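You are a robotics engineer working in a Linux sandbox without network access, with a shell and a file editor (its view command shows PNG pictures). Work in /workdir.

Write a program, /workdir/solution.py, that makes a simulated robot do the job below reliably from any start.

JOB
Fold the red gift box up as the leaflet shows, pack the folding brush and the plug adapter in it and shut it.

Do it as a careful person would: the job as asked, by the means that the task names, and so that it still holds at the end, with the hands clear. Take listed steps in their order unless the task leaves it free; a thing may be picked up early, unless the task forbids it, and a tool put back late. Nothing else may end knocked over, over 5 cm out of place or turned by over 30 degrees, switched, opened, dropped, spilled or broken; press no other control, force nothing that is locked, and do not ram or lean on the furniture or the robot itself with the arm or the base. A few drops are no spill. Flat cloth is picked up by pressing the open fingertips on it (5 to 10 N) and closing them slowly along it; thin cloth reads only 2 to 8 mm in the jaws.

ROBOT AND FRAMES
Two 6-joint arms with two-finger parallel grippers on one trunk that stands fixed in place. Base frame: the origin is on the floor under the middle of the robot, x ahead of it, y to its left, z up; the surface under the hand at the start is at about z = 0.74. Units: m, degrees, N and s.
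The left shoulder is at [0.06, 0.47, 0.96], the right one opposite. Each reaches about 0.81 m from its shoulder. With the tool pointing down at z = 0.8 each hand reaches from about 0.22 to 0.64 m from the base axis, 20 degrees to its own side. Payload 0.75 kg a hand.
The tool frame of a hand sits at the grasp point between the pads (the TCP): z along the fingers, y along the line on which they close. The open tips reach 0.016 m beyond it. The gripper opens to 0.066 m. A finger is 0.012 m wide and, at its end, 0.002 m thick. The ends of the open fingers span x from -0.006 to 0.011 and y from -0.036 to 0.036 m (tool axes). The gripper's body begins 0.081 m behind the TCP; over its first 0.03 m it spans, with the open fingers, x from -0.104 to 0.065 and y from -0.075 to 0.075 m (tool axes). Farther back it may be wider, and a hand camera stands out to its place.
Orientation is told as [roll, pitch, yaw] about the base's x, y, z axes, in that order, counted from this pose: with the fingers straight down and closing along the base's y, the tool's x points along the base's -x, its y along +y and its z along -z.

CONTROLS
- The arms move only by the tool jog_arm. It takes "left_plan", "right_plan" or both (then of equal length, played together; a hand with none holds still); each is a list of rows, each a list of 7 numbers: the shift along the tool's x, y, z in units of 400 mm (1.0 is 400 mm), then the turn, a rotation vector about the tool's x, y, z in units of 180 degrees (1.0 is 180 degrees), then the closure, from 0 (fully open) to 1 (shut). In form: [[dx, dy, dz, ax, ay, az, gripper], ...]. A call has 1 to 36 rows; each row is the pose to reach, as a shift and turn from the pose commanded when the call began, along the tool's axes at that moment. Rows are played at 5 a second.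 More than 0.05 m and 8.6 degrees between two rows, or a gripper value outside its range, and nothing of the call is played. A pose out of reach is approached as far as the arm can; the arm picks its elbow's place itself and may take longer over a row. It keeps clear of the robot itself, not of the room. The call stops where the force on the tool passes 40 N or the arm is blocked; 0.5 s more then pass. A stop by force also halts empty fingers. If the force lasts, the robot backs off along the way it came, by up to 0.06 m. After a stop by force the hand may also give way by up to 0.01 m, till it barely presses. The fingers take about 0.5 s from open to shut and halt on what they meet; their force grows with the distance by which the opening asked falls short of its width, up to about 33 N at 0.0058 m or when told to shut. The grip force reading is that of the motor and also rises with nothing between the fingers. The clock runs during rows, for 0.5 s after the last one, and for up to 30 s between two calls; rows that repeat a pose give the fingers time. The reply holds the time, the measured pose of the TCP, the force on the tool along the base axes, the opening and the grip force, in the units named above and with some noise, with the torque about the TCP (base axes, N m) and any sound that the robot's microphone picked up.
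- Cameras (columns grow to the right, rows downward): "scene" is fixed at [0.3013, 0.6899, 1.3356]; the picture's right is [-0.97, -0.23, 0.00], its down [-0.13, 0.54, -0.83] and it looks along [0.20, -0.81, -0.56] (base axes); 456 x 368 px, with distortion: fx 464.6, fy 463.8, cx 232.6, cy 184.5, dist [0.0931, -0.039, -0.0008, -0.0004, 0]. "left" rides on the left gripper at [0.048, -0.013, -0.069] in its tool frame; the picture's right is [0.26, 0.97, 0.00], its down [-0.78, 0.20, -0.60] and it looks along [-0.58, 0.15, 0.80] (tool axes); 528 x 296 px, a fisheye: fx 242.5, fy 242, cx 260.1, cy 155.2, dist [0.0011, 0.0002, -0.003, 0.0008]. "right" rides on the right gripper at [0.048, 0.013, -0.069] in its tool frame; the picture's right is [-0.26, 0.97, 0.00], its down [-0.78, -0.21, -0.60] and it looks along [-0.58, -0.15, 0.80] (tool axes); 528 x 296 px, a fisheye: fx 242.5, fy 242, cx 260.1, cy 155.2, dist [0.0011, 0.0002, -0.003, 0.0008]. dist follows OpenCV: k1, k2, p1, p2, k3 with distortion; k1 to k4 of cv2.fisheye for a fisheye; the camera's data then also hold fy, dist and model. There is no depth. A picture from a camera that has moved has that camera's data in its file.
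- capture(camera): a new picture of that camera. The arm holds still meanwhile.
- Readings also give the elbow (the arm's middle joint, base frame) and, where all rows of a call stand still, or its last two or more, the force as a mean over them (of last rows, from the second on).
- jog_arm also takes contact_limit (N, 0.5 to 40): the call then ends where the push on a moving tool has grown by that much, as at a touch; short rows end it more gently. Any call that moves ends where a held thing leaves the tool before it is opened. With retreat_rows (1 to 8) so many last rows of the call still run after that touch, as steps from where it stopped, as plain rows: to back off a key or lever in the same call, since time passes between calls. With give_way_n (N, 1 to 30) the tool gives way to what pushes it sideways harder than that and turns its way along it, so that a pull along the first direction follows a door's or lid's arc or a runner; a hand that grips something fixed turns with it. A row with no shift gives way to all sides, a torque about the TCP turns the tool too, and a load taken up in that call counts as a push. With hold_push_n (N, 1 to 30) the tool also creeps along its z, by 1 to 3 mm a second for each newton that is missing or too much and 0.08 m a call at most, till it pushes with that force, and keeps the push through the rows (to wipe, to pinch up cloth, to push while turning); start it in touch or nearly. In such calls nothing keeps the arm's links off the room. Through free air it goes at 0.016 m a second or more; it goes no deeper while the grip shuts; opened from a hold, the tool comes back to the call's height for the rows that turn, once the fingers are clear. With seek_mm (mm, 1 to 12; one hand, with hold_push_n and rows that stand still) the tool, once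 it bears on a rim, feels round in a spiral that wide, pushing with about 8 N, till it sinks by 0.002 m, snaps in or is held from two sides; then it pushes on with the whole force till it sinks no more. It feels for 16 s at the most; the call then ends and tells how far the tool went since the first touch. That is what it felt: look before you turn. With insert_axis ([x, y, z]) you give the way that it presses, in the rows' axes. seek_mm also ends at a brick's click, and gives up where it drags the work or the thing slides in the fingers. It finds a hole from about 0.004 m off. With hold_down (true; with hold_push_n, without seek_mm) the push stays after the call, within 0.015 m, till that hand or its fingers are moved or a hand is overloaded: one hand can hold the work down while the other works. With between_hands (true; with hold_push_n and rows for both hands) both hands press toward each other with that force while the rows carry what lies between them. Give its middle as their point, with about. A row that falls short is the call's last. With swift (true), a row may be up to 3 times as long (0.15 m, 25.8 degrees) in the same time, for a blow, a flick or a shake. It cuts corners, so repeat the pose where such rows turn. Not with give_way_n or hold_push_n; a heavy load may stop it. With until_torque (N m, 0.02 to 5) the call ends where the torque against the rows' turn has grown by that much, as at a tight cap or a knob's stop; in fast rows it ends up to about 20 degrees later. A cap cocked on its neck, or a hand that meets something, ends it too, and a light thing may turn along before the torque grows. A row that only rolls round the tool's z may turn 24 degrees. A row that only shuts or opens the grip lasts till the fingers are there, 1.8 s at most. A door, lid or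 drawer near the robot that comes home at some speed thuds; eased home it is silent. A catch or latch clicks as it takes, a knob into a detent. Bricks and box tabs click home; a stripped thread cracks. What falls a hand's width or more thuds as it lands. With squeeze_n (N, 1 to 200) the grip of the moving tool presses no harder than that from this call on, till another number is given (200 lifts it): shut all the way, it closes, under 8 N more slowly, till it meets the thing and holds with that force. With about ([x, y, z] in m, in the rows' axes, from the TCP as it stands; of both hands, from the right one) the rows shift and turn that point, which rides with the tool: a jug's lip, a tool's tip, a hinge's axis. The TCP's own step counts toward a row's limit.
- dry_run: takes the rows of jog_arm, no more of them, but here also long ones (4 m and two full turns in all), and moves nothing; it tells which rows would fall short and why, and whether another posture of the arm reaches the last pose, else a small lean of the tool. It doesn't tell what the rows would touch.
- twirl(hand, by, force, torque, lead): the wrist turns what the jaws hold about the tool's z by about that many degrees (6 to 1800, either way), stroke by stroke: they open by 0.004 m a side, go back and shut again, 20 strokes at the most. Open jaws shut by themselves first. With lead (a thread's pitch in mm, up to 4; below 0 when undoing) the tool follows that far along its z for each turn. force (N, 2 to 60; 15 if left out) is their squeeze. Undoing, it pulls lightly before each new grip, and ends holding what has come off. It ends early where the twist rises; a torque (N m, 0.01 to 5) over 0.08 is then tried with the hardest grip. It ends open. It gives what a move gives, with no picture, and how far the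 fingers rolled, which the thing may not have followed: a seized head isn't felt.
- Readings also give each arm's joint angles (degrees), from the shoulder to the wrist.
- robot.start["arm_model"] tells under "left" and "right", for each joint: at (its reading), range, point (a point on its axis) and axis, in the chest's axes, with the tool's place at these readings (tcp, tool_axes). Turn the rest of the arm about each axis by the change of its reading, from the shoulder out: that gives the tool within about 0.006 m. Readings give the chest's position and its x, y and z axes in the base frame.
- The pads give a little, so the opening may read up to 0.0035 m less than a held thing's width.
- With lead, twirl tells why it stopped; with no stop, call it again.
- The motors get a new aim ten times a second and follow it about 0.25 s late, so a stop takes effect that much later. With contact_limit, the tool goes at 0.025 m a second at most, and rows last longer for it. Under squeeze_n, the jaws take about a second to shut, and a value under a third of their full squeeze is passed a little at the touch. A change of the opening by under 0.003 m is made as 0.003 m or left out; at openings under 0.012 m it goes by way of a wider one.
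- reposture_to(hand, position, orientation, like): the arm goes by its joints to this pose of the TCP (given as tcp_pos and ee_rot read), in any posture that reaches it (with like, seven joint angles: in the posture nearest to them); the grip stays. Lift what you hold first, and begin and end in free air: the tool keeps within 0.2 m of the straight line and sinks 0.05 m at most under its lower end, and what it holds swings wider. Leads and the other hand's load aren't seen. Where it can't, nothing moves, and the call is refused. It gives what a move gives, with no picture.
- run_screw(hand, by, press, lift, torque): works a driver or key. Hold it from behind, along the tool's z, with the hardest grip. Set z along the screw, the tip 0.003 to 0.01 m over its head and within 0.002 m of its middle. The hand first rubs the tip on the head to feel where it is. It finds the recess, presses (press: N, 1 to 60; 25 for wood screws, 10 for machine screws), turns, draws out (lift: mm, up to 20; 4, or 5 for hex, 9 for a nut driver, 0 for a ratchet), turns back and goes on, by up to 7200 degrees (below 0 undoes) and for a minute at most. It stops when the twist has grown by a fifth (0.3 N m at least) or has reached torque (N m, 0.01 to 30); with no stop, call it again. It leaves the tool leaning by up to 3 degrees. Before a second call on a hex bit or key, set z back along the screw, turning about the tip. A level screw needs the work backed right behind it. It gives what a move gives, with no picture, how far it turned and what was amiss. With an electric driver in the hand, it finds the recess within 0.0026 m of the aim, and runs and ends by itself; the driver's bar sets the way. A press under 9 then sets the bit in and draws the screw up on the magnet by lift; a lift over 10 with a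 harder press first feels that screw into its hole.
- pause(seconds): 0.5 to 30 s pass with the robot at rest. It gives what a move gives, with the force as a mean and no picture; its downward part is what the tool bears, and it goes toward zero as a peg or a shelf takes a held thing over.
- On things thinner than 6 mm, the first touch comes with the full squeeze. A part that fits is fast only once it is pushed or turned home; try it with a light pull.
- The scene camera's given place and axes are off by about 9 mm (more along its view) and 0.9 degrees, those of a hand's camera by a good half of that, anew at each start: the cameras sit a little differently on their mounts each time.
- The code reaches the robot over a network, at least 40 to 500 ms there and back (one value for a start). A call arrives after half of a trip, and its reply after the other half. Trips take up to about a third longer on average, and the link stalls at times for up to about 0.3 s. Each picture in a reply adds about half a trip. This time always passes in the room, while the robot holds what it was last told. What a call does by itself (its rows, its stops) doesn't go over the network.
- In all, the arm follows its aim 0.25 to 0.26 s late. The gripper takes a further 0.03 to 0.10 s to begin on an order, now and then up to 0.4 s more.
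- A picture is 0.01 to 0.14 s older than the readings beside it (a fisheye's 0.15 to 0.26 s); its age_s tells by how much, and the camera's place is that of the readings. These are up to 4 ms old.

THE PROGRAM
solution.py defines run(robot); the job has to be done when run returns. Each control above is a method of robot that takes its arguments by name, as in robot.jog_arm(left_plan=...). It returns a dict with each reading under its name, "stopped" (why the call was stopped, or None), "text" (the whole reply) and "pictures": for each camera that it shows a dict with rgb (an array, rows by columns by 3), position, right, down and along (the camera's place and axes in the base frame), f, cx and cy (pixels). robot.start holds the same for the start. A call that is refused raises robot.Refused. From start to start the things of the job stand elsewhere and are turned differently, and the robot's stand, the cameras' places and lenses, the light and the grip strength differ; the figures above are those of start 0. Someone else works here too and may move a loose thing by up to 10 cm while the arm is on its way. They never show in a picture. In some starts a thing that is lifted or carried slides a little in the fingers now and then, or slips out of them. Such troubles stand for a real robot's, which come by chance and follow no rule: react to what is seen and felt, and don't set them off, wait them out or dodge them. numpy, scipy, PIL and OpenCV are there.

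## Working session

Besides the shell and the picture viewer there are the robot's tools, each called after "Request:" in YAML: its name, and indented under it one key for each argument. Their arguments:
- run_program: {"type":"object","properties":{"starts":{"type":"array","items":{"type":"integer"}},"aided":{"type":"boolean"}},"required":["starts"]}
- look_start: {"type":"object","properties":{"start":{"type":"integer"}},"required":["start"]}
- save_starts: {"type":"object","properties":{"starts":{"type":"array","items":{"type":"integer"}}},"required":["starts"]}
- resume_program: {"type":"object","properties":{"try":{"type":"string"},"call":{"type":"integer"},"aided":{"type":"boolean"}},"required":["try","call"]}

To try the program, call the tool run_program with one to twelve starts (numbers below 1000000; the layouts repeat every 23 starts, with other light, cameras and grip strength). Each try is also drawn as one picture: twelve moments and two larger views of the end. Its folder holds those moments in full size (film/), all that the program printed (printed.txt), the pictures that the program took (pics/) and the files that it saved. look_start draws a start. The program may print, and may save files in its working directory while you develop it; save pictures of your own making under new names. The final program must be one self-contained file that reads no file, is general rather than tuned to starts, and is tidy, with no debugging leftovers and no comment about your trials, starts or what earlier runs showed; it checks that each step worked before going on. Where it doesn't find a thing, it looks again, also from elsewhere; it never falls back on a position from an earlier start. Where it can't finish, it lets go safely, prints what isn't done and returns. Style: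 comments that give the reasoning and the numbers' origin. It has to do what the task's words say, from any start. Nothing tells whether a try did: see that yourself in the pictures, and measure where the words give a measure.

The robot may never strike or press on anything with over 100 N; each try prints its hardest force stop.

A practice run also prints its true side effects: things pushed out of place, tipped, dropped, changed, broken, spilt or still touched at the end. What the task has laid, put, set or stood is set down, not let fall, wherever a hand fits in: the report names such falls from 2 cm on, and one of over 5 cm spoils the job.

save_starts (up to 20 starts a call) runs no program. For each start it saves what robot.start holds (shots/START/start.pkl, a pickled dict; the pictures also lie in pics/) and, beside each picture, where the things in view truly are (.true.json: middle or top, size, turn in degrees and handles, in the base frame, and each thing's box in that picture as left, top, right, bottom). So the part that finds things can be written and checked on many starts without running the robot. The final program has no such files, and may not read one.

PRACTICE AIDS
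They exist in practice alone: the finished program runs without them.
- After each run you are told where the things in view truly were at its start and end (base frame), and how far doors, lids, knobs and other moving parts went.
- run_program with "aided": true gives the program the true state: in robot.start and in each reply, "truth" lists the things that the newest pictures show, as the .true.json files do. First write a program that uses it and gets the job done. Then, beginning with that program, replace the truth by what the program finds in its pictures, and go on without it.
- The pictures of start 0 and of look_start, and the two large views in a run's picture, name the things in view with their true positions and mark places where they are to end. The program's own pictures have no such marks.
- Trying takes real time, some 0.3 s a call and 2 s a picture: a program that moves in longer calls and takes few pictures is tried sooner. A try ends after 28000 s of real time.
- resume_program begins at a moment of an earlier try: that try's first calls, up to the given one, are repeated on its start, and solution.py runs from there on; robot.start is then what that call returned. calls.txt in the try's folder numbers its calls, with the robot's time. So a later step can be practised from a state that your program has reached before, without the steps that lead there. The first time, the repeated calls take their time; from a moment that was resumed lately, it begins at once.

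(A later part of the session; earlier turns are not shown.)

```bash
cd /workdir; ls; cat src/geo.py src/arm.py
```

```text
cal1.pkl
cal5.pkl
cal6.pkl
dev.py
devlib.py
devrun.py
exp2.py
exp3.py
explib.py
lib.py
mk.sh
mont.py
old
pics
resume.pkl
runs
shots
solution.py
src
start0
t.py
v
import cv2
import numpy as np
from scipy.optimize import least_squares
from scipy.spatial.transform import Rotation

# ---------------------------------------------------------------- geometry
# Poses are 4x4 matrices in metres; most helpers also take stacks of them.

X, Y, Z = np.eye(3)
TABLE = 0.74


def mm(*values):
    return np.array(values, float) / 1000


def unit(v):
    return np.asarray(v, float) / np.linalg.norm(v, axis=-1, keepdims=True)


def pose(R=np.eye(3), p=(0, 0, 0)):
    R, p = np.asarray(R, float), np.asarray(p, float)
    T = np.zeros(np.broadcast_shapes(R.shape[:-2], p.shape[:-1]) + (4, 4))
    T[..., :3, :3], T[..., :3, 3], T[..., 3, 3] = R, p, 1
    return T


def rotation(v):
    return cv2.Rodrigues(np.asarray(v, float))[0]


def rotvec(R):
    return Rotation.from_matrix(R).as_rotvec()


def about(axis, radians):
    """Turn about coordinate axis 0, 1 or 2."""
    c, s = np.cos(radians), np.sin(radians)
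    i, j = (axis + 1) % 3, (axis + 2) % 3
    T = np.zeros(np.shape(c) + (4, 4))
    T[..., axis, axis] = T[..., 3, 3] = 1
    T[..., i, i], T[..., j, j], T[..., j, i], T[..., i, j] = c, c, s, -s
    return T


def turn(axis, degrees):
    return about(axis, np.radians(degrees))


def move(*millimetres):
    return pose(p=np.stack(np.broadcast_arrays(*millimetres), -1) / 1000)


def twist(v):
    return pose(rotation(v[:3]), v[3:6])


def inv(T):
    Rt = np.swapaxes(T[..., :3, :3], -1, -2)
    return pose(Rt, -(Rt @ T[..., :3, 3:])[..., 0])


def apply(T, points):
    points = np.asarray(points, float)
    moved = points @ np.swapaxes(T[..., :3, :3], -1, -2)
    return moved + (T[..., None, :3, 3] if points.ndim > 1 else T[..., :3, 3])


def between(A, B, t):
    R = A[:3, :3] @ rotation(t * rotvec(A[:3, :3].T @ B[:3, :3]))
    return pose(R, A[:3, 3] + t * (B[:3, 3] - A[:3, 3]))


def apart(A, B):
    """Distance (m) and angle (degrees) between two poses."""
    cos = (np.sum(A[:3, :3] * B[:3, :3]) - 1) / 2
    return np.linalg.norm(B[:3, 3] - A[:3, 3]), np.degrees(np.arccos(np.clip(cos, -1, 1)))


def polyline(poses, step, degrees):
    """The poses, with straight pieces filled in between them."""
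    out = [poses[0]]
    for A, B in zip(poses, poses[1:]):
        d, a = apart(A, B)
        n = int(max(1, np.ceil(d / step), np.ceil(a / degrees)))
        out += [between(A, B, k / n) for k in range(1, n + 1)]
    return np.array(out)


def wrap(degrees):
    return (degrees + 180) % 360 - 180


def camera_pose(pic):
    u, _, vt = np.linalg.svd(np.array([pic["right"], pic["down"], pic["along"]], float).T)
    return pose(u @ vt, pic["position"])


def project(pic, points):
    """Pixels of points given in the camera's frame."""
    k = pic["dist"]
    x, y, z = np.moveaxis(np.asarray(points, float), -1, 0)
    if pic["model"] == "fisheye":
        r = np.hypot(x, y) + 1e-12
        t = np.minimum(np.arctan2(r, z), 1.7)
        d = t * np.polyval([k[3], k[2], k[1], k[0], 1], t * t) / r
        u, v = x * d, y * d
    else:
        x, y = x / np.maximum(z, 1e-3), y / np.maximum(z, 1e-3)
        r2 = np.minimum(x * x + y * y, 1.5)
        d = np.polyval([k[4], k[1], k[0], 1], r2)
        u = x * d + 2 * k[2] * x * y + k[3] * (r2 + 2 * x * x)
        v = y * d + k[2] * (r2 + 2 * y * y) + 2 * k[3] * x * y
    return np.stack([pic["f"] * u + pic["cx"], pic["fy"] * v + pic["cy"]], -1)


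def sample(image, uv):
    uv = uv.astype(np.float32)
    return cv2.remap(image, uv[..., 0], uv[..., 1], cv2.INTER_LINEAR, borderMode=cv2.BORDER_REPLICATE)


# -------------------------------------------------------------------- arms

class Trouble(Exception):
    """A step did not go as planned."""


DOWN = turn(1, 180)
LINKS = 0.3059, 0.3, 0.2          # upper arm, forearm, wrist to TCP (arm_model)
KINK = np.radians(11.31)          # the upper arm's bend: its angle less the shoulder's reading
LIMITS = np.radians([[-175, -92.7, -9.3, -175, -105, -175], [175, 81.3, 166.7, 175, 126, 175]])
STIFFNESS = np.degrees([0.9, 4.6, 4.0, 0.6, 0.65, 0.18])  # N m / rad, from pressing on the table
JOINTS = [0, 1, 3, 4, 5, 6]       # of the seven readings; the third never moves


class Arm:
    """Kinematics and servo model of one arm.

    `err` holds what the readings don't know: the base's turn and shift (6), the joints'
    zero errors (6) and the camera's mount (6). Poses that include it are called true.
    """

    def __init__(self, hand, start):
        self.hand = hand
        self.mirror = np.array([-1, 1, 1, -1, 1, -1]) if hand == "left" else np.ones(6)
        self.kink = np.array([0, KINK, -KINK, 0, 0, 0])
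        self.shoulder = np.add(start["arm_model"][hand]["point"][1], start["chest position"])
        self.err = np.zeros(18)
        self.update(start)
        self.mount = inv(self.read) @ camera_pose(start["pictures"][hand])
        self.command = self.read      # the pose last commanded
        self.aim = self.q             # the joints that command is to give
        self.sense = np.zeros(6)      # the way each joint last moved
        self.closure = 0.0

    def update(self, reply):
        R = Rotation.from_euler("xyz", reply[self.hand + "_ee_rot"], degrees=True).as_matrix()
        self.read = pose(R, reply[self.hand + "_tcp_pos"]) @ DOWN
        q = np.radians(reply[self.hand + "_joint angles"])[JOINTS] * self.mirror + self.kink
        self.q = self.refine(q, self.read)
        self.gap = 1000 * reply[self.hand + "_finger_gap"]
        self.force = np.array(reply.get(self.hand + "_mean force", reply[self.hand + "_force"]))

    def chain(self, q, err):
        """Frames after each joint, and the tool's."""
        q = np.asarray(q) + err[6:12]
        T, frames = pose(p=self.shoulder) @ twist(err), []
        for i, (axis, length) in enumerate(zip((2, 1, 1, 2, 1, 2), (0, 0, LINKS[0], LINKS[1], 0, 0))):
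            T = T @ pose(p=length * Z) @ about(axis, q[..., i])
            frames.append(T)
        return frames + [T @ pose(p=LINKS[2] * Z)]

    def fk(self, q, err=None):
        return self.chain(q, self.err if err is None else err)[-1]

    def nominal(self, q):
        return self.fk(q, np.zeros(18))

    def axes(self, q):
        """Origins and axes of the joints, and the tool's pose."""
        frames = self.chain(q, np.zeros(18))
        axes = [T[:3, k] for T, k in zip(frames, (2, 1, 1, 2, 1, 2))]
        return np.array(frames)[:6, :3, 3], np.array(axes), frames[-1]

    def refine(self, q, read):
        """The joint readings are rounded to 0.1 degrees; the pose reading is finer."""
        at, axes, T = self.axes(q)
        J = np.vstack([np.cross(axes, T[:3, 3] - at).T, 0.1 * axes.T])
        e = np.r_[read[:3, 3] - T[:3, 3], 0.1 * rotvec(read[:3, :3] @ T[:3, :3].T)]
        return q + np.linalg.solve(J.T @ J + 1e-4 * np.eye(6), J.T @ e)

    def ik(self, T):
        """Joints for true poses, elbow up and wrist not flipped; NaN where out of reach."""
        T = inv(pose(p=self.shoulder) @ twist(self.err)) @ T
        x, y, z = np.moveaxis(T[..., :3, 3] - LINKS[2] * T[..., :3, 2], -1, 0)
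        a, b = LINKS[:2]
        cos = (x * x + y * y + z * z - a * a - b * b) / (2 * a * b)
        bend = np.arccos(np.where(np.abs(cos) < 1, cos, np.nan))
        waist = np.arctan2(y, x)
        lift = np.arctan2(np.hypot(x, y), z) - np.arctan2(b * np.sin(bend), a + b * np.cos(bend))
        M = about(1, -lift - bend) @ about(2, -waist) @ T
        wrist = [np.arctan2(M[..., 1, 2], M[..., 0, 2]), np.arccos(np.clip(M[..., 2, 2], -1, 1)),
                 np.arctan2(M[..., 2, 1], -M[..., 2, 0])]
        return np.stack([waist, lift, bend] + wrist, -1) - self.err[6:12]

    def slack(self, q):
        """Degrees left along a joint path (last but one axis) to a limit or a singular posture."""
        room = np.degrees(np.minimum(q - LIMITS[0], LIMITS[1] - q))
        room[..., 1] *= 2         # a degree at the shoulder is worth more than one at the wrist
        room[..., 2] = np.minimum(room[..., 2], np.degrees(q[..., 2]) - 15)
        room[..., 4] = np.minimum(room[..., 4], np.degrees(q[..., 4]) - 8)
        jump = np.abs(np.diff(q, axis=-2)).max((-1, -2), initial=0) > 2.2
        return np.where(jump, -99, np.nan_to_num(room, nan=-99).min((-1, -2)))

    @property
    def now(self):
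        return self.fk(self.q)

    @property
    def goal(self):
        return self.fk(self.aim)

    def camera(self, q, err=None):
        err = self.err if err is None else err
        return self.fk(q, err) @ self.mount @ twist(err[12:])

    def lead(self, q, push):
        """The command that brings the soft joints to q and has them push with that force (N).

        Each joint sags under the links' weight and trails its command by a friction band;
        masses and bands were fitted to free moves.
        """
        at, axes, T = self.axes(q)
        weight = np.zeros(6)
        for mass, centre, n in ((0.8, (at[1] + at[2]) / 2, 2), (0.75, (at[2] + at[4]) / 2, 4),
                                (0.75, apply(T, mm(-15, 0, -120)), 6), (0.1, apply(T, mm(0, 0, -148)), 5)):
            weight[:n] += np.sum(axes[:n] * np.cross(centre - at[:n], -9.81 * mass * Z), 1)
        sag = np.radians([0, 0.158, 0.18, 0.65, 0.45, 0]) * weight
        band = np.radians([0.26, 0.13 + 0.08 * abs(weight[1]), 0.45, 0.12, 0.09, 0.22])
        self.sense = np.clip(self.sense + (q - self.aim) / np.radians(0.08), -1, 1)
        self.aim = q
        return q - sag + self.sense * band + np.cross(axes, T[:3, 3] - at) @ push / STIFFNESS


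def closure_for(gap):
    return float(np.clip(1 - gap / 66, 0, 1))


class Body:
    """Plays paths of true poses on the robot and takes pictures."""

    def __init__(self, robot):
        self.robot = robot
        self.arms = [Arm(hand, robot.start) for hand in ("left", "right")]
        self.reply = robot.start

    def call(self, control, **arguments):
        try:
            reply = getattr(self.robot, control)(**arguments)
        except self.robot.Refused as refusal:
            raise Trouble(f"{control} was refused: {refusal}")
        if "left_tcp_pos" in reply:
            self.reply = reply
            for arm in self.arms:
                arm.update(reply)
        return reply

    def sync(self, arm, q):
        """Go to joints q close by. Rows are relative to the last command; this makes it known exactly."""
        q = arm.lead(q, np.zeros(3))
        T = arm.nominal(q)
        like = np.zeros(7)
        like[JOINTS] = np.degrees((q - arm.kink) * arm.mirror)
        angles = Rotation.from_matrix((T @ DOWN)[:3, :3]).as_euler("xyz", degrees=True)
        self.call("reposture_to", hand=arm.hand, position=T[:3, 3].tolist(), orientation=angles.tolist(),
                  like=like.tolist())
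        arm.command = T

    def play(self, arm, joints, gap=None, push=0.0, hold=0, **options):
        """Follow a joint path. gap (mm) and push (N, down or a vector) may change evenly: (from, to)."""
        n = len(joints)
        gaps = 66 * (1 - arm.closure) if gap is None else gap
        gaps = np.linspace(*gaps, n + 1)[1:] if isinstance(gaps, tuple) else np.broadcast_to(gaps, n)
        push = -push * Z if np.isscalar(push) else push
        rows = [(arm.command, None)]
        for q, width in zip(joints, gaps):
            steps = polyline([rows[-1][0], arm.nominal(arm.lead(q, push))], 0.048, 8.3)
            rows += [(T, closure_for(width)) for T in steps[1:]]
        rows = rows[1:] + rows[-1:] * hold
        for i in range(0, len(rows), 36):
            plan = []
            for T, closure in rows[i:i + 36]:
                D = inv(arm.command) @ T
                plan.append(np.r_[D[:3, 3] / 0.4, rotvec(D[:3, :3]) / np.pi, closure].tolist())
            reply = self.call("jog_arm", **{arm.hand + "_plan": plan}, **options)
            arm.command, arm.closure = T, closure
            if reply["stopped"] or "out of reach" in reply["text"]:
                arm.command, arm.aim = arm.read, arm.q
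                raise Trouble(f"the {arm.hand} arm was stopped: {reply['stopped']}")

    def go(self, arm, *poses, step=0.015, degrees=5, **how):
        """Follow straight pieces through true poses."""
        joints = arm.ik(polyline([arm.goal, *poses], step, degrees))
        if arm.slack(joints) < -4:
            raise Trouble(f"the {arm.hand} arm cannot follow its path")
        self.play(arm, joints[1:], **how)

    def swing(self, arm, q, **how):
        """Go to q along a straight line in joint space."""
        dense = np.linspace(arm.aim, q, int(np.abs(q - arm.aim).max() / 0.015) + 2)
        poses, keep = arm.fk(dense), [0]
        for i in range(1, len(dense)):
            d, a = apart(poses[keep[-1]], poses[i])
            if d > 0.03 or a > 6.5:
                keep.append(i)
        self.play(arm, np.vstack([dense[keep[1:]], q]), **how)

    def wait(self, seconds):
        self.call("pause", seconds=seconds)

    def picture(self, arm=None):
        name = arm.hand if arm else "scene"
        pic = dict(self.call("capture", camera=name)["pictures"][name], arm=arm)
        if arm:
            pic.update(q=arm.refine(arm.q, camera_pose(pic) @ inv(arm.mount)), gap=arm.gap)
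        return pic
```

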